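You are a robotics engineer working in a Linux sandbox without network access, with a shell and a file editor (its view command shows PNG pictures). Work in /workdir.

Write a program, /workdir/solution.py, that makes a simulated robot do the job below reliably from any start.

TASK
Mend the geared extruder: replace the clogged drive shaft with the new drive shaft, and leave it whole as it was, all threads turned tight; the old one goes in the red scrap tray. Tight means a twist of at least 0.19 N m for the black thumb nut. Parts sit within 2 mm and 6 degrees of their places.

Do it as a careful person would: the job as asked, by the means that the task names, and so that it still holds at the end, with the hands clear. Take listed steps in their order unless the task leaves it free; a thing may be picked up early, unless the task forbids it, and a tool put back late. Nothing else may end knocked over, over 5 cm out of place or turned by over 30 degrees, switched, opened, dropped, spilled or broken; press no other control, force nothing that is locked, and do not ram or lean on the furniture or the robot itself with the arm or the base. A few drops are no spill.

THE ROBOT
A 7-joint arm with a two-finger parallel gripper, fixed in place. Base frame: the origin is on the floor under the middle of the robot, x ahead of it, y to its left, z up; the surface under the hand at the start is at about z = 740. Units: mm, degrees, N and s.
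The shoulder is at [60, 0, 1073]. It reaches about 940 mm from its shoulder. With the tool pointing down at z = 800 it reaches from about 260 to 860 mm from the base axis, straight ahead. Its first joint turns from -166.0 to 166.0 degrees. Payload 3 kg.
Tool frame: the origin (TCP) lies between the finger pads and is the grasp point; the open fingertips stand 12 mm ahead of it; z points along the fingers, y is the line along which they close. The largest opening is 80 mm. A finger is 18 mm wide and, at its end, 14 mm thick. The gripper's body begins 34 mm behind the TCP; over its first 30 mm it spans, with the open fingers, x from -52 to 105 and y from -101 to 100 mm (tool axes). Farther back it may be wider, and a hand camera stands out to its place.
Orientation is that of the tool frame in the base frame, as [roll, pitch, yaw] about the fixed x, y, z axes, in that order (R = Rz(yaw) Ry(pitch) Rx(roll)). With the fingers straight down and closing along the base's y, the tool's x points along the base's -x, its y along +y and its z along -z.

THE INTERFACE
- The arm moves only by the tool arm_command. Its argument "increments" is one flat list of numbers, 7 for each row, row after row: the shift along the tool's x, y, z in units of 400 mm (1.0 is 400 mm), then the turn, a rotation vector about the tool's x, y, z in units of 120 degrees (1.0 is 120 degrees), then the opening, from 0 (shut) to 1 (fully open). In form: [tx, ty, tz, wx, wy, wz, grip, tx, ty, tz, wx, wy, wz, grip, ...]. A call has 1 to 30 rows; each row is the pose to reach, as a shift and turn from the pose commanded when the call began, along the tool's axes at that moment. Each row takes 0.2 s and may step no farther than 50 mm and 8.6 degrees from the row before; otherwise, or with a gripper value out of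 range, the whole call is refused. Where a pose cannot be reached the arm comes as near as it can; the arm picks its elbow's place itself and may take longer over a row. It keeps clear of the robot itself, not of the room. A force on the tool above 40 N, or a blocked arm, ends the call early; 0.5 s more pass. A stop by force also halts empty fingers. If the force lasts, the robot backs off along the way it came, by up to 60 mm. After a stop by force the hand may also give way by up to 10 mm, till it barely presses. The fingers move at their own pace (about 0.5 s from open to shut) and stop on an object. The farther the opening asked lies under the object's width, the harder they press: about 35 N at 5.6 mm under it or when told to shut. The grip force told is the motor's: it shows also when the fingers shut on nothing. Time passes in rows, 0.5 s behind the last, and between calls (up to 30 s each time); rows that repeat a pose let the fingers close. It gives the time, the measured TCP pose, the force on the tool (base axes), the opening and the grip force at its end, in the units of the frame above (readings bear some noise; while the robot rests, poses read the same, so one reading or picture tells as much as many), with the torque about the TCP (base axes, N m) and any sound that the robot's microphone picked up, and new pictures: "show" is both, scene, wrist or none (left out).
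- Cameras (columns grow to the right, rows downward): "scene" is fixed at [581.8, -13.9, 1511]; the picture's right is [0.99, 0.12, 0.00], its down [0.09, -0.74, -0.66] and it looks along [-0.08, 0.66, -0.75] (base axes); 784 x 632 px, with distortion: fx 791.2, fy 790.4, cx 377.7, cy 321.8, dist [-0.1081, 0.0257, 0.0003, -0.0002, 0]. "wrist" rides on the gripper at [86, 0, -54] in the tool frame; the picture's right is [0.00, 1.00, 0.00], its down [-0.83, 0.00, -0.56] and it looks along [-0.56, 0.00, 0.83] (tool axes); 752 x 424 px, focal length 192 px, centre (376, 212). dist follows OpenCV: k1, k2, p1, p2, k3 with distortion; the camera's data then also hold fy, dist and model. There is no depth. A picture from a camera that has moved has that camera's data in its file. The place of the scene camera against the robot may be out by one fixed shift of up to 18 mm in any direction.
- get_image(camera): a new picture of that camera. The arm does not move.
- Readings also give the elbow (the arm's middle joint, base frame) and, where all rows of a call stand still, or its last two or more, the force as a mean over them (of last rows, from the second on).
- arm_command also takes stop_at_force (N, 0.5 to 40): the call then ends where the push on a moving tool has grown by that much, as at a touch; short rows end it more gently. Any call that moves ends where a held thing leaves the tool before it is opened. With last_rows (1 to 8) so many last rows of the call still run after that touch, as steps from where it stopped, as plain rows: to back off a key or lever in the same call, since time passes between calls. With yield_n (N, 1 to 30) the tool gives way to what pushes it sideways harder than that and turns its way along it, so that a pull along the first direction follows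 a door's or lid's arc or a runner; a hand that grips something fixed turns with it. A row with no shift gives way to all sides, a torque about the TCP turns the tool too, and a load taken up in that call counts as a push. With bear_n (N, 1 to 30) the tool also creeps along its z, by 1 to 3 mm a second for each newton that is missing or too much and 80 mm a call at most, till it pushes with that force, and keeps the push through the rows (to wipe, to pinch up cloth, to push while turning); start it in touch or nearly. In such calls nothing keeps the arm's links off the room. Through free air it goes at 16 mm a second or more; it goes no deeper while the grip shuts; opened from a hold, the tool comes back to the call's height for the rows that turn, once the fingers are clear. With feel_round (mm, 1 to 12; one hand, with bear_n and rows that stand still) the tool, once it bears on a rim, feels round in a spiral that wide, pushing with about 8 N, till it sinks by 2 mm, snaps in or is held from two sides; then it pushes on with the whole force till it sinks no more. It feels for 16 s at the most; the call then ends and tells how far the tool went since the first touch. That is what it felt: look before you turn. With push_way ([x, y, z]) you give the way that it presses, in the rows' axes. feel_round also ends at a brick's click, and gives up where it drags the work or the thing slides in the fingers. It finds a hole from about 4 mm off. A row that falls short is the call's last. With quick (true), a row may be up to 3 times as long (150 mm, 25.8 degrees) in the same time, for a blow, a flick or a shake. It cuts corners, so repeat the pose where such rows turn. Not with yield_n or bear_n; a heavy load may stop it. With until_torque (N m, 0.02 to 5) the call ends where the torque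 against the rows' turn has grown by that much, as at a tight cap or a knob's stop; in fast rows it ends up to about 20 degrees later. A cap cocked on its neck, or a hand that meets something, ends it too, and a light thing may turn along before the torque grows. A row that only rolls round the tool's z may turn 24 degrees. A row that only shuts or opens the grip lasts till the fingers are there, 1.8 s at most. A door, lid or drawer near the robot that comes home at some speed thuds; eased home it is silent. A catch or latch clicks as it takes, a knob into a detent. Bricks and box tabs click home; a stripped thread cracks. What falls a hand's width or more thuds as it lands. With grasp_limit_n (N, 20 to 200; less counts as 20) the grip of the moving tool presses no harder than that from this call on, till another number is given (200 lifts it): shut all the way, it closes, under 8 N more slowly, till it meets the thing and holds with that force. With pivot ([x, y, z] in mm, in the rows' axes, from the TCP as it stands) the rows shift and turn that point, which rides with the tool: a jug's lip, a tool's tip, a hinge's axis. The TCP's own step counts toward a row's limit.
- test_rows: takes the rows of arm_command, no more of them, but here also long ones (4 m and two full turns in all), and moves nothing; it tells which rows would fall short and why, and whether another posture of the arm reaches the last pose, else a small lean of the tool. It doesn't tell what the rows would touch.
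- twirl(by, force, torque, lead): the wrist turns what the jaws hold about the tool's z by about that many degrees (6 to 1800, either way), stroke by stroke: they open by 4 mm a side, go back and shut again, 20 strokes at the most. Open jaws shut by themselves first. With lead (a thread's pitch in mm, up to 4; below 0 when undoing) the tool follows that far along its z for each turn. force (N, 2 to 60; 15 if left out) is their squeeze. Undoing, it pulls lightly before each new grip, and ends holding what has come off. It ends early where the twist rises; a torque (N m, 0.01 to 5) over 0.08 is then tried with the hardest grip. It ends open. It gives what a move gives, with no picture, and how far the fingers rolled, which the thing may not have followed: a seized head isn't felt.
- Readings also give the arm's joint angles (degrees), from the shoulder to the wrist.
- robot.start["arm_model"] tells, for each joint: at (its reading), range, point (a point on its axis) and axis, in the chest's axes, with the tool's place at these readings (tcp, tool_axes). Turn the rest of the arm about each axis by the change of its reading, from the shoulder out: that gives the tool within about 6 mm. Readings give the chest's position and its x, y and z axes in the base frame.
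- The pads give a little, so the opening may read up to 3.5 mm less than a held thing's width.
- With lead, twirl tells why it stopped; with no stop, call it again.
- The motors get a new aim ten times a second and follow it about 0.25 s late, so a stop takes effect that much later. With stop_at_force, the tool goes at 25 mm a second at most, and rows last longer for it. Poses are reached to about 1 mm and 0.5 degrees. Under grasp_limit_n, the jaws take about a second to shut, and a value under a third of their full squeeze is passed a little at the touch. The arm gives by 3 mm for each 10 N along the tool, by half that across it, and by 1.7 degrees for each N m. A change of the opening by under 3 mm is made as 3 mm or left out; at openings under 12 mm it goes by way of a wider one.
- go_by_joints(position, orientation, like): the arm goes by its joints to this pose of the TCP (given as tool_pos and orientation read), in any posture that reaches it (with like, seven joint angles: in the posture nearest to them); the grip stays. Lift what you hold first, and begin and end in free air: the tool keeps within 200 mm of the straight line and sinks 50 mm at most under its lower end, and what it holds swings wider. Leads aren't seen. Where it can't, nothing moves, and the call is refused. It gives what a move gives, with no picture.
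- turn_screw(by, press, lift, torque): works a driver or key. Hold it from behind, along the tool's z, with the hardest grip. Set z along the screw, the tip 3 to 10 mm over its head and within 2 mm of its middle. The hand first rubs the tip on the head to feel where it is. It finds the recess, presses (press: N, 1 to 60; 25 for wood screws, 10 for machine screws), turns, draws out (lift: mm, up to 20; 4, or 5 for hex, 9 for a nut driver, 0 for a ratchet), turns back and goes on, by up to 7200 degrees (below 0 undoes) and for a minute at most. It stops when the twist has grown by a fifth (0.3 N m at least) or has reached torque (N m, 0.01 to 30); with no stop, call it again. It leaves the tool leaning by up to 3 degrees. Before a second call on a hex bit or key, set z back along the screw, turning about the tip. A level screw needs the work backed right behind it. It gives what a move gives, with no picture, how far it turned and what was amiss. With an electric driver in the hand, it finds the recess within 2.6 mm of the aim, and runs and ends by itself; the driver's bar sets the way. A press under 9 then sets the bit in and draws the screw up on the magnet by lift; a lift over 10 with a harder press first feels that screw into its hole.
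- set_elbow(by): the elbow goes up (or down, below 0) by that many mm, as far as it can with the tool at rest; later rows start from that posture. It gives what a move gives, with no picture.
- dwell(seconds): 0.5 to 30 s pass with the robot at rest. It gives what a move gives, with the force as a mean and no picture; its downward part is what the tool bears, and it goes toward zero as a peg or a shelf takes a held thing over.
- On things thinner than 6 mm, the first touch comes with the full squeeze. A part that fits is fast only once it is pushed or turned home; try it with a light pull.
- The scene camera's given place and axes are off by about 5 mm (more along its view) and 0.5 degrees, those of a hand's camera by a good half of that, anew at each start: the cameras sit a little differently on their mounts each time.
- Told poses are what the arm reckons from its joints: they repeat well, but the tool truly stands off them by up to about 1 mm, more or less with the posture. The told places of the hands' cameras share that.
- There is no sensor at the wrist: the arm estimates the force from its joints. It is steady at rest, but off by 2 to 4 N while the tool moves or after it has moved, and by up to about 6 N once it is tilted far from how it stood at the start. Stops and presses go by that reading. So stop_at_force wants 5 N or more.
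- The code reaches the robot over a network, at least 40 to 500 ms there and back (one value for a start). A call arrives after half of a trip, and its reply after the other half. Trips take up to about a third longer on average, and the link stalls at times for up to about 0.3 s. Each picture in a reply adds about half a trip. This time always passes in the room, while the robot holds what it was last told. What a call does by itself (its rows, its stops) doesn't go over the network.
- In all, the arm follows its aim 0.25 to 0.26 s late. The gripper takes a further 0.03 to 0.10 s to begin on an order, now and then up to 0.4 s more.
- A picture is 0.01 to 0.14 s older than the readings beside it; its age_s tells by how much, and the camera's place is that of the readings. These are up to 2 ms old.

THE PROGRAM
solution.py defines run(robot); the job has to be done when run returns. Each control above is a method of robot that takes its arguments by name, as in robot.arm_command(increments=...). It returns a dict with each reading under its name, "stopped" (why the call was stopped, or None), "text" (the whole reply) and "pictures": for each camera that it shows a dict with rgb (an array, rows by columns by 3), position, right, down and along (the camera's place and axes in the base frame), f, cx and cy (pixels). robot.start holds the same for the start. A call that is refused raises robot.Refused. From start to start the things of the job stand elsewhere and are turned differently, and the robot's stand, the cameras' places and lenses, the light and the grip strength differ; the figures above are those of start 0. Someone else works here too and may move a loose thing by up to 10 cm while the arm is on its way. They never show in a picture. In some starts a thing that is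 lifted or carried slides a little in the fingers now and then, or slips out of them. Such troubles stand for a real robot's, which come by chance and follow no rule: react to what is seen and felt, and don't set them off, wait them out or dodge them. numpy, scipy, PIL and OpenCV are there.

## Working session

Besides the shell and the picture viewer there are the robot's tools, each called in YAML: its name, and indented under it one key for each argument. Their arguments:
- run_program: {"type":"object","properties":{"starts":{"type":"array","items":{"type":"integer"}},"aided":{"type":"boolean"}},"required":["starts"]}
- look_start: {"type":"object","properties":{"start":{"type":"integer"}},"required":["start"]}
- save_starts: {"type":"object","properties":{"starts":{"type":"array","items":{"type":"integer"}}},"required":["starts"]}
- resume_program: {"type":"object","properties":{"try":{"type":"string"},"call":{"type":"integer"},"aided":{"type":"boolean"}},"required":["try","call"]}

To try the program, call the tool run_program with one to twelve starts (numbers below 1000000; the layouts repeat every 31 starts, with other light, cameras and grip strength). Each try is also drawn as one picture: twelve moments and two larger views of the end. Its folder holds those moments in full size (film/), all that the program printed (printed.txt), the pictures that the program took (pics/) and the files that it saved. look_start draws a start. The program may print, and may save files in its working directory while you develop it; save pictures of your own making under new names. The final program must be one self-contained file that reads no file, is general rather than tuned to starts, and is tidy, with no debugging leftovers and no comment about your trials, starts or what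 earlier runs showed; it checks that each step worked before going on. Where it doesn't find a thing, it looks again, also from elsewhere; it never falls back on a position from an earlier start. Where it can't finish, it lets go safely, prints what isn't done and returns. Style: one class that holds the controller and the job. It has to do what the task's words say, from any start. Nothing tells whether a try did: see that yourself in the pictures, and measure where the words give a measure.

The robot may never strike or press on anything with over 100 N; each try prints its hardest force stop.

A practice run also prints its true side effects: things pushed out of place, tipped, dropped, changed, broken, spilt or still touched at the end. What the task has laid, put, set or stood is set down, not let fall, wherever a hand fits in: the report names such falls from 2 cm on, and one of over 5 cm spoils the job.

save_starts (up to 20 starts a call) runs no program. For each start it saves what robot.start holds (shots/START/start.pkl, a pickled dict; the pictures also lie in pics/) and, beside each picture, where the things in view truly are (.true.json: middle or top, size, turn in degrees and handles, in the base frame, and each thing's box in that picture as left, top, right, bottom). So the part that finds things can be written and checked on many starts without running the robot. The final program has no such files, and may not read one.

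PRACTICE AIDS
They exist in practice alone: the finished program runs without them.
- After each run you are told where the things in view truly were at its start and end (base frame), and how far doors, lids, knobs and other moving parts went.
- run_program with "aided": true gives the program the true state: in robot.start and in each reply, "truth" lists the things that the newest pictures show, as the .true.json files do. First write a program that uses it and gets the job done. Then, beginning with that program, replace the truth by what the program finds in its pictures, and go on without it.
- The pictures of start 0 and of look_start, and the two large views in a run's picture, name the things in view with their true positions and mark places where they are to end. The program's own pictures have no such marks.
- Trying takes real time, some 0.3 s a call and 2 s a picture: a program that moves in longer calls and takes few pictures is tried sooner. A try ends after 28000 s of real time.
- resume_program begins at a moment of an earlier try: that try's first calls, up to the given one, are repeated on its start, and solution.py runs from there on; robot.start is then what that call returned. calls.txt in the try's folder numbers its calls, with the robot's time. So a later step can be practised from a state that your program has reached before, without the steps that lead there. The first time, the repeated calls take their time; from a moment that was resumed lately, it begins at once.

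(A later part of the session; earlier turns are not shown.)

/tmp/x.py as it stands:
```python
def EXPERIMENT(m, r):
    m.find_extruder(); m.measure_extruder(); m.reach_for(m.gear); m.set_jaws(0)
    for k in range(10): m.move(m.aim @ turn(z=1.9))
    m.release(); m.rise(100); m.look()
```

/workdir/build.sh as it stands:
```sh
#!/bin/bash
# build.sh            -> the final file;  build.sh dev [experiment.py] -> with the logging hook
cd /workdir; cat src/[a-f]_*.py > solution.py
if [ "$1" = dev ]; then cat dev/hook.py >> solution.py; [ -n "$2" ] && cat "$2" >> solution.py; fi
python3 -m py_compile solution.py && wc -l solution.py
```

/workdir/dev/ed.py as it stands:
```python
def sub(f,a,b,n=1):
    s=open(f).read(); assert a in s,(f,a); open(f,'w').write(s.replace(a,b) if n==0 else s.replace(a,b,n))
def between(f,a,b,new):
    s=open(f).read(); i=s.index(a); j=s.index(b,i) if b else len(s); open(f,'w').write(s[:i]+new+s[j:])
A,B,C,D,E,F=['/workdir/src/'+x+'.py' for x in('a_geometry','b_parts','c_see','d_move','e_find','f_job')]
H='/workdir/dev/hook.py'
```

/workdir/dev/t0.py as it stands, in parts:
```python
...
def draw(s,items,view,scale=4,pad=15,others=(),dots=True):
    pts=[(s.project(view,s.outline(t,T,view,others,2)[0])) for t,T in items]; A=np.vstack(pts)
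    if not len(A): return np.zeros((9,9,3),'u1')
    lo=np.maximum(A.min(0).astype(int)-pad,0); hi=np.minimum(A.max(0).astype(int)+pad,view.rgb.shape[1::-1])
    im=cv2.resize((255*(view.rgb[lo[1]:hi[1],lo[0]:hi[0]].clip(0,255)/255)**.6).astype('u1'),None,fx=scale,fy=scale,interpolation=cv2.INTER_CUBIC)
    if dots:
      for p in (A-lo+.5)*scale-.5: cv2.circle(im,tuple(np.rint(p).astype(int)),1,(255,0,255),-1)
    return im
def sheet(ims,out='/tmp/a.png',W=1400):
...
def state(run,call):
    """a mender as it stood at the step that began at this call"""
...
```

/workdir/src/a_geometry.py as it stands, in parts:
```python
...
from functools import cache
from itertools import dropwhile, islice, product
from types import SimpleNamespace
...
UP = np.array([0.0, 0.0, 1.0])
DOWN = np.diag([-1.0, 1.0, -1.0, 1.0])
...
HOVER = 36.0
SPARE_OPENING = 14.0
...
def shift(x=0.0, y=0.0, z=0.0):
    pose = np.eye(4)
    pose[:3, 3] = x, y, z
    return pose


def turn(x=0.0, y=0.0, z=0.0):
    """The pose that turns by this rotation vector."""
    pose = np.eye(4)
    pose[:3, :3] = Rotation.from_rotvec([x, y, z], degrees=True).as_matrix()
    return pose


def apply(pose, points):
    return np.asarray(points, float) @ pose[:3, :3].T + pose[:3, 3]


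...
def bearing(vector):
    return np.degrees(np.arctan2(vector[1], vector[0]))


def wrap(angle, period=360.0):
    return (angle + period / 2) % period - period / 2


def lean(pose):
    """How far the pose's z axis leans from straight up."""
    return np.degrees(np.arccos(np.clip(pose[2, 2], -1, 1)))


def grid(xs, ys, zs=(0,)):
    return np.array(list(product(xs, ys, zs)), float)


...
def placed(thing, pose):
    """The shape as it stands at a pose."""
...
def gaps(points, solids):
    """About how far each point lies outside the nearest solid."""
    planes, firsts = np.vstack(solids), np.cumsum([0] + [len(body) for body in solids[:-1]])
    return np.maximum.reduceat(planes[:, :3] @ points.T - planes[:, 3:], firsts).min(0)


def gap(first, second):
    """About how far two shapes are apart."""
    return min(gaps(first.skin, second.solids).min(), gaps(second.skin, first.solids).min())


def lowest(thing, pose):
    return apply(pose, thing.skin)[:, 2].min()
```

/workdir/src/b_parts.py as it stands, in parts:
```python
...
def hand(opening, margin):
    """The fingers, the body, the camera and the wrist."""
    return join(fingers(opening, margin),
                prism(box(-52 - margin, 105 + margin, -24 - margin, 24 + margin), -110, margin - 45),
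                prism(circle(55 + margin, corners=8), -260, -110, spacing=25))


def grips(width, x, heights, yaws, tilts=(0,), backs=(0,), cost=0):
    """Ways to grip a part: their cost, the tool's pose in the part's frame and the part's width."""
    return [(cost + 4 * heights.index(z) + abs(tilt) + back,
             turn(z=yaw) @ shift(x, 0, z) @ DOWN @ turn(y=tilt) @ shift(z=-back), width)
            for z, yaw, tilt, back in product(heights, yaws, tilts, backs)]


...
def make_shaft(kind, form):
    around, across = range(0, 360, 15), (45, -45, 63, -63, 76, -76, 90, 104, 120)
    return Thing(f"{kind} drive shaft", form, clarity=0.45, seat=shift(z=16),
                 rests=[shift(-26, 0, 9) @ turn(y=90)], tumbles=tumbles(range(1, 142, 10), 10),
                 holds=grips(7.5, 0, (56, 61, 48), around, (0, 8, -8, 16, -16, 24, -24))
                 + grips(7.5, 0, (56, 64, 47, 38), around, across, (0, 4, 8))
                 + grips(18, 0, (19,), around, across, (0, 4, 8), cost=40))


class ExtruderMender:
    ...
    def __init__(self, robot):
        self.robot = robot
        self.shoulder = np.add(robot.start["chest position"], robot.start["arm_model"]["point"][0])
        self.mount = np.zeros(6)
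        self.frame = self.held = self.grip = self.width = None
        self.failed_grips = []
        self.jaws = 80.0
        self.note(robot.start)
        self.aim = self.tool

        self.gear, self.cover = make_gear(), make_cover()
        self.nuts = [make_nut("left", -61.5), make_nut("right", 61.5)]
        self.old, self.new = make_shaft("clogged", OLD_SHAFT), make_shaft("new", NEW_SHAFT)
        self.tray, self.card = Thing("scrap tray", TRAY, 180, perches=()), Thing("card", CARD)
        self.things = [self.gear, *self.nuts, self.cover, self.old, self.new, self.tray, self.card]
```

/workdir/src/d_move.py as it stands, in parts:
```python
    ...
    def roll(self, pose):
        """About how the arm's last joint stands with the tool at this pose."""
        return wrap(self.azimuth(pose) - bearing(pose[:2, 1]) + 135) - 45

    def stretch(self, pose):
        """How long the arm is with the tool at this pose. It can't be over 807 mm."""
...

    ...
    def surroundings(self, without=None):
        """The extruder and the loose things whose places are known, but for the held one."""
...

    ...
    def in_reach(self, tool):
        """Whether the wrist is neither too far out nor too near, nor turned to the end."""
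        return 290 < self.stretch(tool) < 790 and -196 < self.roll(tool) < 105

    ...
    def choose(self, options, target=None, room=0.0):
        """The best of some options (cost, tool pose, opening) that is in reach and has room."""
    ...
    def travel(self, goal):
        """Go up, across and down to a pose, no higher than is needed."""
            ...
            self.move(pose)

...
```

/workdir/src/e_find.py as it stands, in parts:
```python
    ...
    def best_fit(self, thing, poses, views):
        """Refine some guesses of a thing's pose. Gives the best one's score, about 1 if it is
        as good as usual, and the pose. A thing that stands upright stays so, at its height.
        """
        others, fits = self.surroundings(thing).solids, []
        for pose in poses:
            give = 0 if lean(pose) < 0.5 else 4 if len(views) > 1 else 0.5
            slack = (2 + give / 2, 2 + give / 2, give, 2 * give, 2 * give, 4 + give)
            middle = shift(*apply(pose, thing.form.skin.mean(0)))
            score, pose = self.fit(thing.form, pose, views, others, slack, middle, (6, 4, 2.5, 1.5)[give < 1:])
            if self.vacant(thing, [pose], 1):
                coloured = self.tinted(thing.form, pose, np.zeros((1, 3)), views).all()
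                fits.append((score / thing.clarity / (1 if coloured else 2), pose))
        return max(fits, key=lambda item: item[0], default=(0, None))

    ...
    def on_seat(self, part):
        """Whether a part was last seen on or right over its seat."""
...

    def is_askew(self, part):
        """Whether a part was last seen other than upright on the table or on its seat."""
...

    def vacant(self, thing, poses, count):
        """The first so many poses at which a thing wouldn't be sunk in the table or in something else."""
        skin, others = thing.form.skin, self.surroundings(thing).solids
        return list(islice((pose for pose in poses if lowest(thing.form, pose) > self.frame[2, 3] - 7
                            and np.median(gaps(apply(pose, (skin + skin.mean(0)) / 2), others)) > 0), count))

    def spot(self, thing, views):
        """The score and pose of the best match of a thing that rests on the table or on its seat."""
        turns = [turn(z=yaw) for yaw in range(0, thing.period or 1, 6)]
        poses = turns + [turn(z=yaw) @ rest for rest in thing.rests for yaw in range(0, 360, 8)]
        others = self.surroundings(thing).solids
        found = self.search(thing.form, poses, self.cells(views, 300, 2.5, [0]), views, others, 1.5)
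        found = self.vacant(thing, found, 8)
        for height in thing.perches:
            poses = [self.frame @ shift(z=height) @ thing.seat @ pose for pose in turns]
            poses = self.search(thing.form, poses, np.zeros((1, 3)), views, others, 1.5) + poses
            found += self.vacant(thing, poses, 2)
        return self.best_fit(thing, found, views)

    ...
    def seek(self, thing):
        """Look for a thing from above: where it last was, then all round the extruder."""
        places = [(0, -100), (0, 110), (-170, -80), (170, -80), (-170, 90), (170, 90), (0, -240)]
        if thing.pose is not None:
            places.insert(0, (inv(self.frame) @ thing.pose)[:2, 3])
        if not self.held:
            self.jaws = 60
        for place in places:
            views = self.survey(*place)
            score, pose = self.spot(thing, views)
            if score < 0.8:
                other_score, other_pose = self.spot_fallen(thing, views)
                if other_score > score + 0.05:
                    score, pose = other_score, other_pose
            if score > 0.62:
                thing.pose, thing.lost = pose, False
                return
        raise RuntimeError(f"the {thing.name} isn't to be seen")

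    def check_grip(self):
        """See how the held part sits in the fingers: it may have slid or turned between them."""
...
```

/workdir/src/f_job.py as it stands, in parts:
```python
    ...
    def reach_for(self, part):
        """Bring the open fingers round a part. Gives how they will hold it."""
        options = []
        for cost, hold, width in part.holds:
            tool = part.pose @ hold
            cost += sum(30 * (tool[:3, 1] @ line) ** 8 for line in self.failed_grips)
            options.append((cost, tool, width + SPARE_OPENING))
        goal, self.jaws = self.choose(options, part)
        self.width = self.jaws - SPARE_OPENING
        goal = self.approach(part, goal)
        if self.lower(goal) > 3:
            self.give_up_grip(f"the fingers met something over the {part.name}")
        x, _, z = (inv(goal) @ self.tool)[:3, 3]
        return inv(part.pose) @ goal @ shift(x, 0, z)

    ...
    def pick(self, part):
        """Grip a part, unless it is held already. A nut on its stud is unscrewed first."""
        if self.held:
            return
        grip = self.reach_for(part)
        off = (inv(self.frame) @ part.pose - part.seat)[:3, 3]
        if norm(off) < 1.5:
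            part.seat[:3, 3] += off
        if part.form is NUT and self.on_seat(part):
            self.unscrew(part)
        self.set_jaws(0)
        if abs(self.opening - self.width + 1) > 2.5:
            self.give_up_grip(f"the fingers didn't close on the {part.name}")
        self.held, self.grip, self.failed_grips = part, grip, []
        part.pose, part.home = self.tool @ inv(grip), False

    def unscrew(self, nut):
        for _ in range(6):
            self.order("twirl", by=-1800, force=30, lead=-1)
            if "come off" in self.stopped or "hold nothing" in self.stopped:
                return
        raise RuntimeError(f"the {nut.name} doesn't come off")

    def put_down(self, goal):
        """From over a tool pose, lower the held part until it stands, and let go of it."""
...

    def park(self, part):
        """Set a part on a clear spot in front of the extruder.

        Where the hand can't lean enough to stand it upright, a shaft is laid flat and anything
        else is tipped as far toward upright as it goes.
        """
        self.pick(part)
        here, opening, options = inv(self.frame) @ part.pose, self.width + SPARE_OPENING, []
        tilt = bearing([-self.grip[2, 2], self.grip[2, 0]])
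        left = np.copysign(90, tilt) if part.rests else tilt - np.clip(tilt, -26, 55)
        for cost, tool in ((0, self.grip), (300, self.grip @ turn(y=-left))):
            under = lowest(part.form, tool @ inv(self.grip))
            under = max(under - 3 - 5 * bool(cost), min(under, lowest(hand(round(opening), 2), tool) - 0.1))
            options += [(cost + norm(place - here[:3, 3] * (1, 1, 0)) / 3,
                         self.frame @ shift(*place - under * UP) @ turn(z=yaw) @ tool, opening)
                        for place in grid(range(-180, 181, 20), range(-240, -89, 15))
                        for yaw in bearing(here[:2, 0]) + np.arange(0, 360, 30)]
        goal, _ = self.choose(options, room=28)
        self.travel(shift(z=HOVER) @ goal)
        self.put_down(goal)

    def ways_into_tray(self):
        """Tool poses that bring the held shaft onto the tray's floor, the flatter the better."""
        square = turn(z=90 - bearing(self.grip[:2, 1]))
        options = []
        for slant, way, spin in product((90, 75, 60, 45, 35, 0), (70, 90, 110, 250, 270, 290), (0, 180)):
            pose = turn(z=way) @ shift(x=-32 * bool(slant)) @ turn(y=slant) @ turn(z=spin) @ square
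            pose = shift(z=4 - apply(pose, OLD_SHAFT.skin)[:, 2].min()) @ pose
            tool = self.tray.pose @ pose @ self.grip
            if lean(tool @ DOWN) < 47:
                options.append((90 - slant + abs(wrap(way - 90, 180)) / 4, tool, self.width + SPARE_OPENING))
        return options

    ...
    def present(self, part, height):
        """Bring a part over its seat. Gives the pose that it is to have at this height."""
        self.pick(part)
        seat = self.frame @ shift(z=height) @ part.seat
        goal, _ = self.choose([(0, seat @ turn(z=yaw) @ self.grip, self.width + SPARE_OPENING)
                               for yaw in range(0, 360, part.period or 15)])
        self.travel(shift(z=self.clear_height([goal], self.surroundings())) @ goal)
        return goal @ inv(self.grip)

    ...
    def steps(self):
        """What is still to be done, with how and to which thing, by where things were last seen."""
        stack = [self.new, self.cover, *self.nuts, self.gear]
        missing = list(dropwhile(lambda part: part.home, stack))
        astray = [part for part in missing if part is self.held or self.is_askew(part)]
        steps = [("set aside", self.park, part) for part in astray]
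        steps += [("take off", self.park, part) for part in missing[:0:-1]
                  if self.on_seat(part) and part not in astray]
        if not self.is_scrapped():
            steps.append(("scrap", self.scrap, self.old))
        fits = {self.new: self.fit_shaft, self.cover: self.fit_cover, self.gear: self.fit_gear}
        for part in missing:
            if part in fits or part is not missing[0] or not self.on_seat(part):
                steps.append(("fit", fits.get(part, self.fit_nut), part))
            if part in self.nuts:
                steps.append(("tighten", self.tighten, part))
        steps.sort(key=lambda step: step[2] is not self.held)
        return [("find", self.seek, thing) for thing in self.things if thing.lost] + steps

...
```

```bash
cd /workdir/dev
python3 - <<'EOF'
from ed import *
between(E,'''    def vacant''','''    def spot(self''','''    def plausible(self, thing, poses, count):
        """The first so many distinct poses at which a thing isn't sunk in the table or in another."""
        skin, others, kept = thing.form.skin, self.surroundings(thing).solids, []
        axis = [(0, 0, 0), (0, 0, 40)]
        for pose in poses:
            if (len(kept) < count and lowest(thing.form, pose) > self.frame[2, 3] - 7
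                    and np.median(gaps(apply(pose, (skin + skin.mean(0)) / 2), others)) > 0
                    and all(norm(apply(pose - other, axis)) > 9 or thing.period > 30 for other in kept)):
                kept.append(pose)
        return kept

''')
sub(E,'self.vacant(','self.plausible(',0)
sub(A,'dropwhile, islice, product','dropwhile, product')
sub(B,'''    around, across = range(0, 360, 15), (45, -45, 63, -63, 76, -76, 90, 104, 120)''','''    around, across = range(0, 360, 15), (45, 63, 76, 90, 104, 120)''')
sub(B,'''                 + grips(18, 0, (19,), around, across, (0, 4, 8), cost=40))''','''                 + grips(7.5, 0, (56, 64, 47, 38), around, np.negative(across), (0, 4, 8), 50)
                 + grips(18, 0, (19,), around, (*across, *np.negative(across)), (0, 4, 8), 70))''')
sub(D,'290 < self.stretch(tool) < 790','290 < self.stretch(tool) < 798')
sub(F,'''        options = []
        for cost, hold, width in part.holds:
            tool = part.pose @ hold
''','''        options, level = [], part.pose
        if lean(level) > 3 and part is not self.cover:
            level = level @ turn(z=bearing(level[2, :2]))
        for cost, hold, width in part.holds:
            tool = level @ hold
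''')
sub(F,'''        grip = self.reach_for(part)
''','''        try:
            grip = self.reach_for(part)
        except RuntimeError:
            if not self.make_room(part):
                raise
            raise InterruptedError(f"other parts were in the way of the {part.name}") from None
''')
sub(F,'''    def unscrew(''','''    def make_room(self, part):
        """Move a parked part that is close to this one farther off. False if there is none."""
        body = placed(part.form, part.pose)
        parked = {other: gap(placed(other.form, other.pose), body) for other in self.stack
                  if other is not part and not self.on_seat(other) and not self.is_askew(other)}
        if not self.is_askew(part) or min(parked.values(), default=np.inf) > 40:
            return False
        self.park(min(parked, key=parked.get), room=50)
        return True

    def unscrew(''')
between(F,'''    def park''','''    def ways_into_tray''','''    def park(self, part, room=28):
        """Set a part on a clear spot in front of the extruder.

        Where the hand can't lean enough to stand it upright, a shaft is laid flat, across the
        arm so that it can be gripped either way round, and anything else is tipped as far as it goes.
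        """
        self.pick(part)
        here, opening, options = inv(self.frame) @ part.pose, self.width + SPARE_OPENING, []
        tilt = bearing([-self.grip[2, 2], self.grip[2, 0]])
        for left in (0, np.copysign(90, tilt) if part.rests else tilt - np.clip(tilt, -26, 55)):
            pose = turn(*self.grip[:3, 1] * -left)
            under = lowest(part.form, pose)
            under -= np.clip(under - lowest(hand(round(opening), 2), pose @ self.grip) + 0.1, 0, 8 if left else 3)
            for place, yaw in product(grid(range(-180, 181, 20), range(-240, -89, 15)), range(0, 360, 30)):
                tool = self.frame @ shift(*place - under * UP) @ turn(z=bearing(here[:2, 0]) + yaw) @ pose @ self.grip
                awkward = 300 + 2 * abs(wrap(self.roll(tool) - 90, 180)) * bool(part.rests) if left else 0
                options.append((norm(place[:2] - here[:2, 3]) / 3 + awkward, tool, opening))
        goal, _ = self.choose(options, room=room)
        self.travel(shift(z=HOVER) @ goal)
        self.put_down(goal)

''')
sub(F,'''        stack = [self.new, self.cover, *self.nuts, self.gear]
        missing = list(dropwhile(lambda part: part.home, stack))''','''        missing = list(dropwhile(lambda part: part.home, self.stack))''')
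sub(B,'''        self.things = [self.gear, *self.nuts, self.cover, self.old, self.new, self.tray, self.card]''','''        self.stack = [self.new, self.cover, *self.nuts, self.gear]
        self.things = [*self.stack, self.old, self.tray, self.card]''')
EOF
cd ..;  (cat dev/drop.py; echo "DROP.names=['new']; DROP.most=1; DROP.span=(50,160)") > /tmp/x.py; ./build.sh dev /tmp/x.py
```

```text
1323 solution.py
```

run_program:
  starts: [34,35,36]
  aided: true

```text
start 34: the program ran to its end; ended at 1115 s after 273 calls; force stops 0; side effects: none; picture: runs/045_start34/film.png
truly, at the start (base frame, mm): idler bearing middle [543.0, 543.0, 775.0], turned -45.0 degrees; new drive shaft middle [554.0, 423.0, 775.0], turned 88.0 degrees; green bearing cover middle [559.0, 559.0, 791.0], turned -45.0 degrees; small white gear middle [587.0, 587.0, 807.0], turned 45.0 degrees; big white gear middle [559.0, 559.0, 808.0], turned -45.0 degrees; black thumb nut middle [515.0, 602.0, 803.0], turned -45.0 degrees; black thumb nut middle [602.0, 515.0, 803.0], turned -45.0 degrees; clogged drive shaft middle [559.0, 559.0, 790.0], turned -45.0 degrees; red scrap tray top [714.0, 424.0, 744.0], turned -45.0 degrees; brown pizza box right front ear middle [734.0, 120.0, 741.0], turned to -0.0 degrees (shut 90.0, open 0.0); brown pizza box inner wall middle [771.0, 234.0, 741.0], turned to 0.0 degrees (shut 90.0, open 0.0); red scrap tray middle [714.0, 424.0, 754.0], turned -45.0 degrees; brown pizza box wall top middle [790.0, 214.0, 741.0], turned to -0.0 degrees (shut 90.0, open 0.0); brown pizza box front wall middle [810.0, 194.0, 741.0], turned to -0.0 degrees (shut 90.0, open 0.0)
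truly, at the end (base frame, mm): idler bearing middle [543.0, 543.0, 775.0], turned -45.0 degrees; new drive shaft middle [559.0, 559.0, 790.0], turned 76.0 degrees; green bearing cover middle [559.0, 559.0, 791.0], turned -45.0 degrees; small white gear middle [587.0, 587.0, 807.0], turned 44.0 degrees; big white gear middle [559.0, 559.0, 808.0], turned -44.0 degrees; black thumb nut middle [515.0, 602.0, 803.0], turned 95.0 degrees; black thumb nut middle [602.0, 515.0, 803.0], turned 4.0 degrees; clogged drive shaft middle [707.0, 418.0, 753.0], turned -46.0 degrees; red scrap tray top [714.0, 424.0, 744.0], turned -45.0 degrees; orange shaft holder middle [449.0, 689.0, 747.0], turned -45.0 degrees; red scrap tray middle [714.0, 424.0, 754.0], turned -45.0 degrees; leaflet middle [691.0, 818.0, 873.0], turned -43.0 degrees; narrow terminal block middle [328.0, 789.0, 754.0], turned -45.0 degrees; wide terminal block middle [304.0, 813.0, 754.0], turned -45.0 degrees; white thumb nut middle [382.0, 870.0, 747.0], turned -45.0 degrees; white plug holder middle [290.0, 827.0, 745.0], turned -45.0 degrees
truly, parts that move: brown pizza box right front ear turns from 90 (shut) to 0 (open) degrees: -0 at the start, -0 to -0 on the way, -0 at the end; brown pizza box inner wall turns from 90 (shut) to 0 (open) degrees: 0 at the start, 0 to 0 on the way, 0 at the end; brown pizza box wall top turns from 90 (shut) to 0 (open) degrees: -0 at the start, -0 to -0 on the way, -0 at the end; brown pizza box front wall turns from 90 (shut) to 0 (open) degrees: -0 at the start, -0 to -0 on the way, -0 at the end; brown pizza box left front ear turns from 90 (shut) to 0 (open) degrees: -0 at the start, -0 to -0 on the way, -0 at the end; brown pizza box left side turns from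 90 (shut) to 0 (open) degrees: 0 at the start, 0 to 0 on the way, 0 at the end
Mishap: the new drive shaft slipped out of the fingers.
Mishap: the right thumb nut slipped out of the fingers.
The extruder is mended.
t 1114.7 calls 273 cpu 85

start 35: the program ran to its end; ended at 1207 s after 303 calls; force stops 0; side effects: none; picture: runs/045_start35/film.png
truly, at the start (base frame, mm): idler bearing middle [578.0, 508.0, 775.0], turned -45.0 degrees; new drive shaft middle [445.0, 523.0, 775.0], turned 12.0 degrees; green bearing cover middle [594.0, 523.0, 791.0], turned -45.0 degrees; small white gear middle [623.0, 552.0, 807.0], turned 45.0 degrees; big white gear middle [594.0, 523.0, 808.0], turned -45.0 degrees; black thumb nut middle [550.0, 567.0, 803.0], turned -45.0 degrees; black thumb nut middle [638.0, 479.0, 803.0], turned -45.0 degrees; clogged drive shaft middle [594.0, 523.0, 790.0], turned -45.0 degrees; red scrap tray top [717.0, 428.0, 744.0], turned 153.0 degrees; brown pizza box right front ear middle [769.0, 85.0, 741.0], turned to -0.0 degrees (shut 90.0, open 0.0); brown pizza box inner wall middle [806.0, 198.0, 741.0], turned to 0.0 degrees (shut 90.0, open 0.0)
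truly, at the end (base frame, mm): idler bearing middle [578.0, 508.0, 775.0], turned -45.0 degrees; new drive shaft middle [594.0, 524.0, 790.0], turned 126.0 degrees; green bearing cover middle [594.0, 523.0, 791.0], turned -46.0 degrees; small white gear middle [623.0, 552.0, 807.0], turned 46.0 degrees; big white gear middle [594.0, 524.0, 808.0], turned -48.0 degrees; black thumb nut middle [550.0, 567.0, 803.0], turned 95.0 degrees; black thumb nut middle [638.0, 479.0, 803.0], turned 96.0 degrees; clogged drive shaft middle [714.0, 422.0, 753.0], turned -27.0 degrees; red scrap tray top [718.0, 429.0, 744.0], turned 153.0 degrees; red scrap tray middle [718.0, 429.0, 754.0], turned 153.0 degrees; orange shaft holder middle [484.0, 654.0, 747.0], turned -45.0 degrees; leaflet middle [725.0, 739.0, 873.0], turned -54.0 degrees; narrow terminal block middle [363.0, 754.0, 754.0], turned -45.0 degrees; wide terminal block middle [339.0, 778.0, 754.0], turned -45.0 degrees; white thumb nut middle [417.0, 834.0, 747.0], turned -45.0 degrees; white plug holder middle [325.0, 792.0, 745.0], turned -45.0 degrees
truly, parts that move: brown pizza box right front ear turns from 90 (shut) to 0 (open) degrees: -0 at the start, -0 to -0 on the way, -0 at the end; brown pizza box inner wall turns from 90 (shut) to 0 (open) degrees: 0 at the start, 0 to 0 on the way, 0 at the end; brown pizza box wall top turns from 90 (shut) to 0 (open) degrees: -0 at the start, -0 to -0 on the way, -0 at the end; brown pizza box left front ear turns from 90 (shut) to 0 (open) degrees: -0 at the start, -0 to -0 on the way, -0 at the end; brown pizza box front wall turns from 90 (shut) to 0 (open) degrees: -0 at the start, -0 to -0 on the way, -0 at the end
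Mishap: the new drive shaft slipped out of the fingers.
The extruder is mended.
t 1207.2 calls 303 cpu 108

start 36: the program ran to its end; ended at 605 s after 124 calls; force stops 0; side effects: none; picture: runs/045_start36/film.png
truly, at the start (base frame, mm): idler bearing middle [50.0, 668.0, 775.0], turned 0.0 degrees; new drive shaft middle [174.0, 739.0, 775.0], turned 55.0 degrees; green bearing cover middle [50.0, 690.0, 791.0], turned 0.0 degrees; small white gear middle [50.0, 731.0, 807.0], turned 90.0 degrees; big white gear middle [50.0, 690.0, 808.0], turned 0.0 degrees; black thumb nut middle [-12.0, 690.0, 803.0], turned 0.0 degrees; black thumb nut middle [112.0, 690.0, 803.0], turned 0.0 degrees; clogged drive shaft middle [50.0, 690.0, 790.0], turned 0.0 degrees; red scrap tray top [255.0, 705.0, 744.0], turned 0.0 degrees; red scrap tray middle [255.0, 705.0, 754.0], turned 0.0 degrees; brown pizza box inner wall middle [430.0, 610.0, 741.0], turned to 0.0 degrees (shut 90.0, open 0.0); brown pizza box right front ear middle [484.0, 504.0, 741.0], turned to -0.0 degrees (shut 90.0, open 0.0); brown pizza box wall top middle [457.0, 610.0, 741.0], turned to -0.0 degrees (shut 90.0, open 0.0); brown pizza box front wall middle [485.0, 610.0, 741.0], turned to -0.0 degrees (shut 90.0, open 0.0)
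truly, at the end (base frame, mm): idler bearing middle [50.0, 668.0, 775.0], turned 0.0 degrees; new drive shaft middle [112.0, 725.0, 757.0], turned 96.0 degrees; green bearing cover middle [150.0, 540.0, 745.0], turned 30.0 degrees; small white gear middle [50.0, 731.0, 807.0], turned 90.0 degrees; big white gear middle [50.0, 586.0, 752.0], turned 0.0 degrees; black thumb nut middle [-30.0, 601.0, 747.0], turned -171.0 degrees; black thumb nut middle [130.0, 601.0, 747.0], turned -160.0 degrees; clogged drive shaft middle [254.0, 697.0, 753.0], turned 0.0 degrees; red scrap tray top [255.0, 705.0, 744.0], turned 0.0 degrees; red scrap tray middle [255.0, 705.0, 754.0], turned 0.0 degrees; leaflet middle [98.0, 957.0, 873.0], turned -2.0 degrees; orange shaft holder middle [-120.0, 705.0, 747.0], turned 0.0 degrees; brown pizza box inner wall middle [430.0, 610.0, 741.0], turned to 0.0 degrees (shut 90.0, open 0.0); narrow terminal block middle [-276.0, 690.0, 754.0], turned 0.0 degrees; brown pizza box wall top middle [457.0, 610.0, 741.0], turned to -0.0 degrees (shut 90.0, open 0.0); white thumb nut middle [-295.0, 785.0, 747.0], turned 0.0 degrees
truly, parts that move: brown pizza box inner wall turns from 90 (shut) to 0 (open) degrees: 0 at the start, 0 to 0 on the way, 0 at the end; brown pizza box right front ear turns from 90 (shut) to 0 (open) degrees: -0 at the start, -0 to -0 on the way, -0 at the end; brown pizza box wall top turns from 90 (shut) to 0 (open) degrees: -0 at the start, -0 to -0 on the way, -0 at the end; brown pizza box front wall turns from 90 (shut) to 0 (open) degrees: -0 at the start, -0 to -0 on the way, -0 at the end; brown pizza box left front ear turns from 90 (shut) to 0 (open) degrees: -0 at the start, -0 to -0 on the way, -0 at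 the end
Mishap: the new drive shaft slipped out of the fingers.
Giving up: no pose of the hand is both in reach and clear. Not done: set aside the new drive shaft; fit the new drive shaft; fit the bearing cover; fit the left thumb nut; tighten the left thumb nut; fit the right thumb nut; tighten the right thumb nut; fit the big gear.
t 604.9 calls 124 cpu 69
```

```bash
cd /workdir/dev; ./lg 045_start36 170 | sed -n '/DROP/,$p' | cut -c1-220 | head; ./lg 045_start35 150 | sed -n '/DROP/,/STEP fit_shaft/p' | sed 's/follow2>follow//; s/\[\(0\.[0-9]*, \)\{3,\}0\.[0-9]*\]//'; cat > t28.py <<'EOF'
exec(open('/workdir/dev/t0.py').read())
m,V,part=state(sys.argv[1],int(sys.argv[2])); others=m.surroundings(part); out=[]
level=part.pose@turn(z=bearing(part.pose[2,:2]))
for c,h,w in part.holds:
    T=level@h; H=hand(round(w+14),0)
    if lean(T@DOWN)<50 and lowest(H,T)>738 and m.in_reach(T):
        P=placed(H,T); g=[round(float(min(gaps(P.skin,[s]).min(),9)),1) for s in others.solids]
        out.append((round(float(gap(P,others)),1),int(np.argmin(g)),c,round(bearing([-h[2,2],h[2,0]])),round(lean(T@DOWN)),round(m.stretch(T)),round(m.roll(T))))
print(len(out),sorted(out)[::-1][:6])
ks=sorted(V); ks=[k for k in ks if k<=int(sys.argv[2])][-3:]
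sheet([draw(m,[(part.form,part.pose)],V[k],3,55) for k in ks])
EOF
OMP_NUM_THREADS=1 python3 t28.py 045_start36 123
```

```text
114 t571 DROP new shaft [103. 42. 71.]
116 t574 SAY Mishap: the new shaft slipped out of the fingers.
116 t574 STEP seek new shaft
123 t587 SPOT new shaft [0.5, 0.49, 0.22, 0.29, 0.19, 0.16, 0.2, 0.15, 0.03] [95.2 38.7 17.3] yaw 95.4 lean 90.1 err [-1.7 -0.2 -0. ] true yaw 96 tilt 89
123 t587 STEP park new shaft
123 t587 SAY Giving up: no pose of the hand is both in reach and clear. Not done: set aside the new shaft; fit the new drive shaft; fit the bearing cover; fit the left nu
124 t605 SAY t 604.9 calls 124 cpu 69
113 t562 DROP new shaft [-88. -88. 56.]
115 t565 SAY Mishap: the new shaft slipped out of the fingers.
115 t565 STEP seek new shaft
122 t576 SPOT new shaft  [-63.3 -99.9 8.9] yaw -43.3 lean 87.7 err [ 0.2 -0.3 1.1] true yaw 114 t
122 t576 STEP park new shaft
125 t594 CONFIRM new shaft [0.46, 0.46] [ -62.6 -100.1 8.3] yaw -41.6 lean 87.6 err [ 0.8 -0.3 0.7] true yaw 114 tilt 90
132 t611 GRIP new shaft  moved [-0.2 0.2 0.8] [-0. 2.9 -0. ] err [-1.1 -0.7 -1. ] true yaw -78 tilt 92
135 t616  [-134.5 -141.7 16.5] q7 -83.7 F [-2.1, -3.4, 2.1] op 17.1 TOUCH 
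137 t618 STEP seek new shaft
144 t630 SPOT new shaft  [-119. -135.2 10.3] yaw 83.2 lean 92.7 err [-0.2 -0.2 -0.4] true yaw -6
144 t630 STEP park new shaft
147 t644 CONFIRM new shaft [0.42, 0.43] [-118.7 -135.3 9.7] yaw 89.7 lean 92.0 err [ 0.1 -0.5 -0.7] true yaw -66 tilt 90
151 t650 test_rows every row is in reach
155 t661 GRIP new shaft  moved [-0.2 0.1 -1.9] [-0.1 3.7 -0. ] err [-0.4 -0.1 1.3] true yaw 174 tilt 2
158 t666  [-125.4 -134.9 59.1] q7 -33.8 F [-2.5, 0.5, -3.1] op 6.6 TOUCH 
160 t668 STEP fit_shaft new shaft
361 [(-6.9, 1, np.int64(166), -104, 20, 794, -98), (-6.9, 1, np.int64(162), -104, 20, 796, -99), (-6.9, 1, 116, 104, 20, 794, 82), (-6.9, 1, 112, 104, 20, 796, 81), (-7.8, 1, np.int64(148), -90, 0, 730, -99), (-7.8, 1, 98, 90, 0, 730, 81)]
```

View /tmp/a.png

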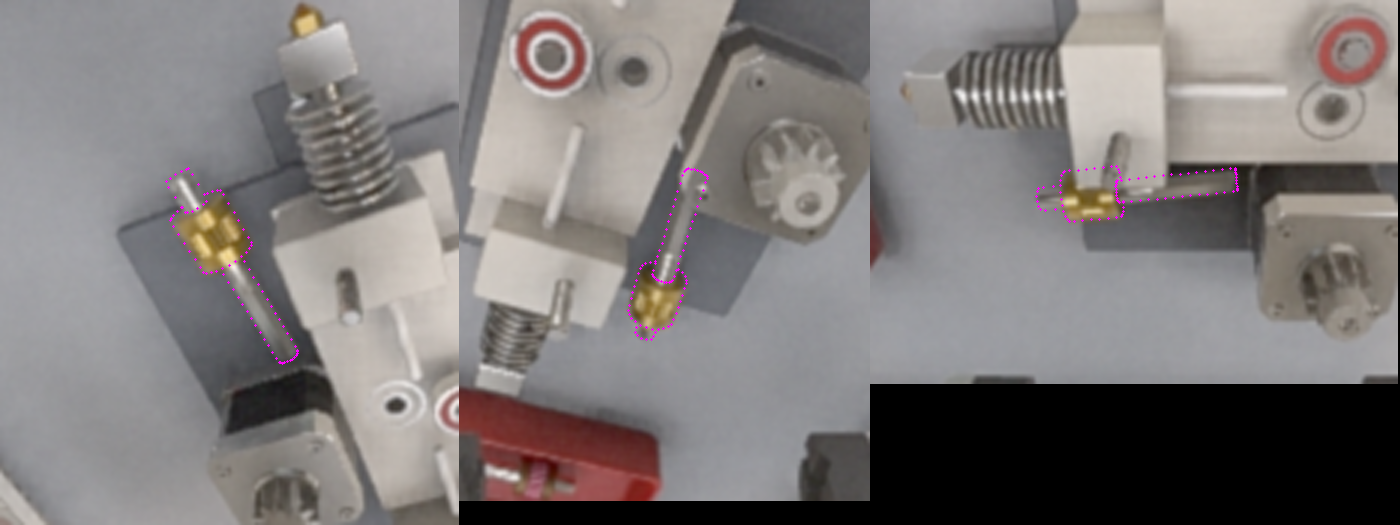

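```bash
cd /workdir/dev; python3 - <<'EOF'
from ed import *
sub(F,'''        goal, _ = self.choose([(0, seat @ turn(z=yaw) @ self.grip, self.width + SPARE_OPENING)
                               for yaw in range(0, 360, part.period or 15)])''','''        goal, _ = self.choose([(abs(wrap(yaw)) * (part.period > 90), seat @ turn(z=yaw) @ self.grip,
                                self.width + SPARE_OPENING) for yaw in range(0, 360, part.period or 15)])''')
sub(F,'''        """Bring a part over its seat. Gives the pose that it is to have at this height."""''','''        """Bring a part over its seat, the way round it was. Gives its pose at this height."""''')
sub(E,'''            if score > 0.62:
                thing.pose, thing.lost = pose, False
''','''            if score > 0.62:
                if thing.period and thing.pose is not None:
                    turned = bearing((inv(pose) @ thing.pose)[:2, 0])
                    pose = pose @ turn(z=thing.period * round(turned / thing.period))
                thing.pose, thing.lost = pose, False
''')
EOF
cd ..;  (cat dev/drop.py; echo "DROP.names=['nut','gear','cover']; DROP.most=4; DROP.chance=.6; DROP.span=(60,170)") > /tmp/x.py; ./build.sh dev /tmp/x.py
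```

```text
1326 solution.py
```

run_program:
  starts: [35,36,37,39]
  aided: true

```text
start 35: the program ran to its end; ended at 552 s after 85 calls; force stops 0; side effects: none; picture: runs/046_start35/film.png
truly, at the start (base frame, mm): idler bearing middle [578.0, 508.0, 775.0], turned -45.0 degrees; new drive shaft middle [445.0, 523.0, 775.0], turned 12.0 degrees; green bearing cover middle [594.0, 523.0, 791.0], turned -45.0 degrees; small white gear middle [623.0, 552.0, 807.0], turned 45.0 degrees; big white gear middle [594.0, 523.0, 808.0], turned -45.0 degrees; black thumb nut middle [550.0, 567.0, 803.0], turned -45.0 degrees; black thumb nut middle [638.0, 479.0, 803.0], turned -45.0 degrees; clogged drive shaft middle [594.0, 523.0, 790.0], turned -45.0 degrees; red scrap tray top [717.0, 428.0, 744.0], turned 153.0 degrees; brown pizza box right front ear middle [769.0, 85.0, 741.0], turned to -0.0 degrees (shut 90.0, open 0.0); brown pizza box inner wall middle [806.0, 198.0, 741.0], turned to 0.0 degrees (shut 90.0, open 0.0)
truly, at the end (base frame, mm): idler bearing middle [578.0, 508.0, 775.0], turned -45.0 degrees; new drive shaft middle [445.0, 523.0, 775.0], turned 12.0 degrees; green bearing cover middle [532.0, 463.0, 751.0], turned -32.0 degrees; small white gear middle [623.0, 552.0, 807.0], turned 45.0 degrees; big white gear middle [521.0, 419.0, 753.0], turned -43.0 degrees; black thumb nut middle [452.0, 581.0, 747.0], turned -135.0 degrees; black thumb nut middle [600.0, 388.0, 747.0], turned 151.0 degrees; clogged drive shaft middle [594.0, 523.0, 790.0], turned -45.0 degrees; red scrap tray top [717.0, 428.0, 744.0], turned 153.0 degrees; red scrap tray middle [717.0, 428.0, 754.0], turned 153.0 degrees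; orange shaft holder middle [484.0, 654.0, 747.0], turned -45.0 degrees; leaflet middle [725.0, 739.0, 873.0], turned -54.0 degrees; narrow terminal block middle [363.0, 754.0, 754.0], turned -45.0 degrees; wide terminal block middle [339.0, 778.0, 754.0], turned -45.0 degrees; brown pizza box inner wall middle [806.0, 198.0, 741.0], turned to 0.0 degrees (shut 90.0, open 0.0); white thumb nut middle [417.0, 834.0, 747.0], turned -45.0 degrees
truly, parts that move: brown pizza box right front ear turns from 90 (shut) to 0 (open) degrees: -0 at the start, -0 to -0 on the way, -0 at the end; brown pizza box inner wall turns from 90 (shut) to 0 (open) degrees: 0 at the start, 0 to 0 on the way, 0 at the end; brown pizza box wall top turns from 90 (shut) to 0 (open) degrees: -0 at the start, -0 to -0 on the way, -0 at the end; brown pizza box left front ear turns from 90 (shut) to 0 (open) degrees: -0 at the start, -0 to -0 on the way, -0 at the end; brown pizza box front wall turns from 90 (shut) to 0 (open) degrees: -0 at the start, -0 to -0 on the way, -0 at the end
Mishap: the right thumb nut slipped out of the fingers.
Mishap: the left thumb nut slipped out of the fingers.
Mishap: the bearing cover slipped out of the fingers.
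Giving up: no pose of the hand is both in reach and clear. Not done: set aside the bearing cover; scrap the clogged drive shaft; fit the new drive shaft; fit the bearing cover; fit the left thumb nut; tighten the left thumb nut; fit the right thumb nut; tighten the right thumb nut; fit the big gear.
t 551.6 calls 85 cpu 103

start 36: the program ran to its end; ended at 620 s after 133 calls; force stops 0; side effects: none; picture: runs/046_start36/film.png
truly, at the start (base frame, mm): idler bearing middle [50.0, 668.0, 775.0], turned 0.0 degrees; new drive shaft middle [174.0, 739.0, 775.0], turned 55.0 degrees; green bearing cover middle [50.0, 690.0, 791.0], turned 0.0 degrees; small white gear middle [50.0, 731.0, 807.0], turned 90.0 degrees; big white gear middle [50.0, 690.0, 808.0], turned 0.0 degrees; black thumb nut middle [-12.0, 690.0, 803.0], turned 0.0 degrees; black thumb nut middle [112.0, 690.0, 803.0], turned 0.0 degrees; clogged drive shaft middle [50.0, 690.0, 790.0], turned 0.0 degrees; red scrap tray top [255.0, 705.0, 744.0], turned 0.0 degrees; red scrap tray middle [255.0, 705.0, 754.0], turned 0.0 degrees; brown pizza box inner wall middle [430.0, 610.0, 741.0], turned to 0.0 degrees (shut 90.0, open 0.0); brown pizza box right front ear middle [484.0, 504.0, 741.0], turned to -0.0 degrees (shut 90.0, open 0.0); brown pizza box wall top middle [457.0, 610.0, 741.0], turned to -0.0 degrees (shut 90.0, open 0.0); brown pizza box front wall middle [485.0, 610.0, 741.0], turned to -0.0 degrees (shut 90.0, open 0.0)
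truly, at the end (base frame, mm): idler bearing middle [50.0, 668.0, 775.0], turned 0.0 degrees; new drive shaft middle [50.0, 690.0, 790.0], turned 62.0 degrees; green bearing cover middle [87.0, 609.0, 745.0], turned 15.0 degrees; small white gear middle [50.0, 731.0, 807.0], turned 90.0 degrees; big white gear middle [66.0, 535.0, 752.0], turned 5.0 degrees; black thumb nut middle [-29.0, 600.0, 747.0], turned -171.0 degrees; black thumb nut middle [138.0, 565.0, 747.0], turned -159.0 degrees; clogged drive shaft middle [254.0, 701.0, 753.0], turned -1.0 degrees; red scrap tray top [255.0, 705.0, 744.0], turned 0.0 degrees; orange shaft holder middle [-120.0, 705.0, 747.0], turned 0.0 degrees; red scrap tray middle [255.0, 705.0, 754.0], turned 0.0 degrees; leaflet middle [98.0, 957.0, 873.0], turned -2.0 degrees; narrow terminal block middle [-276.0, 690.0, 754.0], turned 0.0 degrees; wide terminal block middle [-310.0, 690.0, 754.0], turned 0.0 degrees; white thumb nut middle [-295.0, 785.0, 747.0], turned 0.0 degrees; white plug holder middle [-330.0, 690.0, 745.0], turned 0.0 degrees
truly, parts that move: brown pizza box inner wall turns from 90 (shut) to 0 (open) degrees: 0 at the start, 0 to 0 on the way, 0 at the end; brown pizza box right front ear turns from 90 (shut) to 0 (open) degrees: -0 at the start, -0 to -0 on the way, -0 at the end; brown pizza box wall top turns from 90 (shut) to 0 (open) degrees: -0 at the start, -0 to -0 on the way, -0 at the end; brown pizza box front wall turns from 90 (shut) to 0 (open) degrees: -0 at the start, -0 to -0 on the way, -0 at the end; brown pizza box left front ear turns from 90 (shut) to 0 (open) degrees: -0 at the start, -0 to -0 on the way, -0 at the end
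Mishap: the right thumb nut slipped out of the fingers.
Mishap: the left thumb nut slipped out of the fingers.
Mishap: the bearing cover slipped out of the fingers.
Giving up: no pose of the hand is both in reach and clear. Not done: fit the bearing cover; fit the left thumb nut; tighten the left thumb nut; fit the right thumb nut; tighten the right thumb nut; fit the big gear.
t 619.8 calls 133 cpu 68

start 37: the program ran to its end; ended at 1056 s after 207 calls; force stops 0; side effects: none; picture: runs/046_start37/film.png
truly, at the start (base frame, mm): idler bearing middle [100.0, 718.0, 775.0], turned 0.0 degrees; new drive shaft middle [-50.0, 693.0, 775.0], turned -102.0 degrees; green bearing cover middle [100.0, 740.0, 791.0], turned 0.0 degrees; small white gear middle [100.0, 781.0, 807.0], turned 90.0 degrees; big white gear middle [100.0, 740.0, 808.0], turned 0.0 degrees; black thumb nut middle [38.0, 740.0, 803.0], turned 0.0 degrees; black thumb nut middle [162.0, 740.0, 803.0], turned 0.0 degrees; clogged drive shaft middle [100.0, 740.0, 790.0], turned 0.0 degrees; red scrap tray top [112.0, 634.0, 744.0], turned -75.0 degrees; red scrap tray middle [112.0, 634.0, 754.0], turned -75.0 degrees
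truly, at the end (base frame, mm): idler bearing middle [100.0, 718.0, 775.0], turned 0.0 degrees; new drive shaft middle [100.0, 740.0, 790.0], turned -122.0 degrees; green bearing cover middle [100.0, 740.0, 791.0], turned 0.0 degrees; small white gear middle [100.0, 781.0, 807.0], turned 90.0 degrees; big white gear middle [241.0, 651.0, 752.0], turned -1.0 degrees; black thumb nut middle [38.0, 740.0, 803.0], turned 172.0 degrees; black thumb nut middle [187.0, 637.0, 747.0], turned -90.0 degrees; clogged drive shaft middle [111.0, 633.0, 753.0], turned -76.0 degrees; red scrap tray top [112.0, 634.0, 744.0], turned -75.0 degrees; orange shaft holder middle [-70.0, 755.0, 747.0], turned 0.0 degrees; red scrap tray middle [112.0, 634.0, 754.0], turned -75.0 degrees; leaflet middle [125.0, 1014.0, 873.0], turned -3.0 degrees; narrow terminal block middle [-226.0, 740.0, 754.0], turned 0.0 degrees; wide terminal block middle [-260.0, 740.0, 754.0], turned 0.0 degrees; white thumb nut middle [-245.0, 835.0, 747.0], turned 0.0 degrees; white plug holder middle [-280.0, 740.0, 745.0], turned 0.0 degrees
truly, parts that move: brown pizza box inner wall turns from 90 (shut) to 0 (open) degrees: 0 at the start, 0 to 0 on the way, 0 at the end; brown pizza box wall top turns from 90 (shut) to 0 (open) degrees: -0 at the start, -0 to -0 on the way, -0 at the end; brown pizza box front wall turns from 90 (shut) to 0 (open) degrees: -0 at the start, -0 to -0 on the way, -0 at the end; brown pizza box right front ear turns from 90 (shut) to 0 (open) degrees: -0 at the start, -0 to -0 on the way, -0 at the end; brown pizza box left front ear turns from 90 (shut) to 0 (open) degrees: -0 at the start, -0 to -0 on the way, -0 at the end
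Mishap: the right thumb nut slipped out of the fingers.
Mishap: the left thumb nut slipped out of the fingers.
Mishap: the bearing cover slipped out of the fingers.
Mishap: the bearing cover slipped out of the fingers.
Giving up: no pose of the hand is both in reach and clear. Not done: fit the right thumb nut; tighten the right thumb nut; fit the big gear.
t 1056.0 calls 207 cpu 212

start 39: the program ran to its end; ended at 654 s after 143 calls; force stops 0; side effects: none; picture: runs/046_start39/film.png
truly, at the start (base frame, mm): idler bearing middle [100.0, 668.0, 775.0], turned 0.0 degrees; new drive shaft middle [177.0, 782.0, 775.0], turned -68.0 degrees; green bearing cover middle [100.0, 690.0, 791.0], turned 0.0 degrees; small white gear middle [100.0, 731.0, 807.0], turned 90.0 degrees; big white gear middle [100.0, 690.0, 808.0], turned 0.0 degrees; black thumb nut middle [38.0, 690.0, 803.0], turned 0.0 degrees; black thumb nut middle [162.0, 690.0, 803.0], turned 0.0 degrees; clogged drive shaft middle [100.0, 690.0, 790.0], turned 0.0 degrees; red scrap tray top [305.0, 705.0, 744.0], turned 0.0 degrees; orange shaft holder middle [-70.0, 705.0, 747.0], turned 0.0 degrees; narrow terminal block middle [-226.0, 690.0, 754.0], turned 0.0 degrees; wide terminal block middle [-260.0, 690.0, 754.0], turned 0.0 degrees
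truly, at the end (base frame, mm): idler bearing middle [100.0, 668.0, 775.0], turned 0.0 degrees; new drive shaft middle [100.0, 690.0, 790.0], turned -60.0 degrees; green bearing cover middle [186.0, 574.0, 752.0], turned 34.0 degrees; small white gear middle [100.0, 731.0, 807.0], turned 90.0 degrees; big white gear middle [102.0, 587.0, 752.0], turned 1.0 degrees; black thumb nut middle [20.0, 600.0, 747.0], turned -173.0 degrees; black thumb nut middle [182.0, 600.0, 751.0], turned -166.0 degrees; clogged drive shaft middle [304.0, 694.0, 753.0], turned 0.0 degrees; red scrap tray top [305.0, 705.0, 744.0], turned 0.0 degrees; red scrap tray middle [305.0, 705.0, 754.0], turned 0.0 degrees; orange shaft holder middle [-70.0, 705.0, 747.0], turned 0.0 degrees; leaflet middle [138.0, 949.0, 873.0], turned 10.0 degrees; narrow terminal block middle [-226.0, 690.0, 754.0], turned 0.0 degrees; brown pizza box inner wall middle [480.0, 610.0, 741.0], turned to 0.0 degrees (shut 90.0, open 0.0); brown pizza box wall top middle [507.0, 610.0, 741.0], turned to -0.0 degrees (shut 90.0, open 0.0); wide terminal block middle [-260.0, 690.0, 754.0], turned 0.0 degrees
truly, parts that move: brown pizza box inner wall turns from 90 (shut) to 0 (open) degrees: 0 at the start, 0 to 0 on the way, 0 at the end; brown pizza box left front ear turns from 90 (shut) to 0 (open) degrees: -0 at the start, -0 to -0 on the way, -0 at the end; brown pizza box wall top turns from 90 (shut) to 0 (open) degrees: -0 at the start, -0 to -0 on the way, -0 at the end; brown pizza box front wall turns from 90 (shut) to 0 (open) degrees: -0 at the start, -0 to -0 on the way, -0 at the end; brown pizza box right front ear turns from 90 (shut) to 0 (open) degrees: -0 at the start, -0 to -0 on the way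, -0 at the end
Mishap: the left thumb nut slipped out of the fingers.
Mishap: the bearing cover slipped out of the fingers.
Giving up: no pose of the hand is both in reach and clear. Not done: set aside the bearing cover; fit the bearing cover; fit the left thumb nut; tighten the left thumb nut; fit the right thumb nut; tighten the right thumb nut; fit the big gear.
t 653.6 calls 143 cpu 105
```

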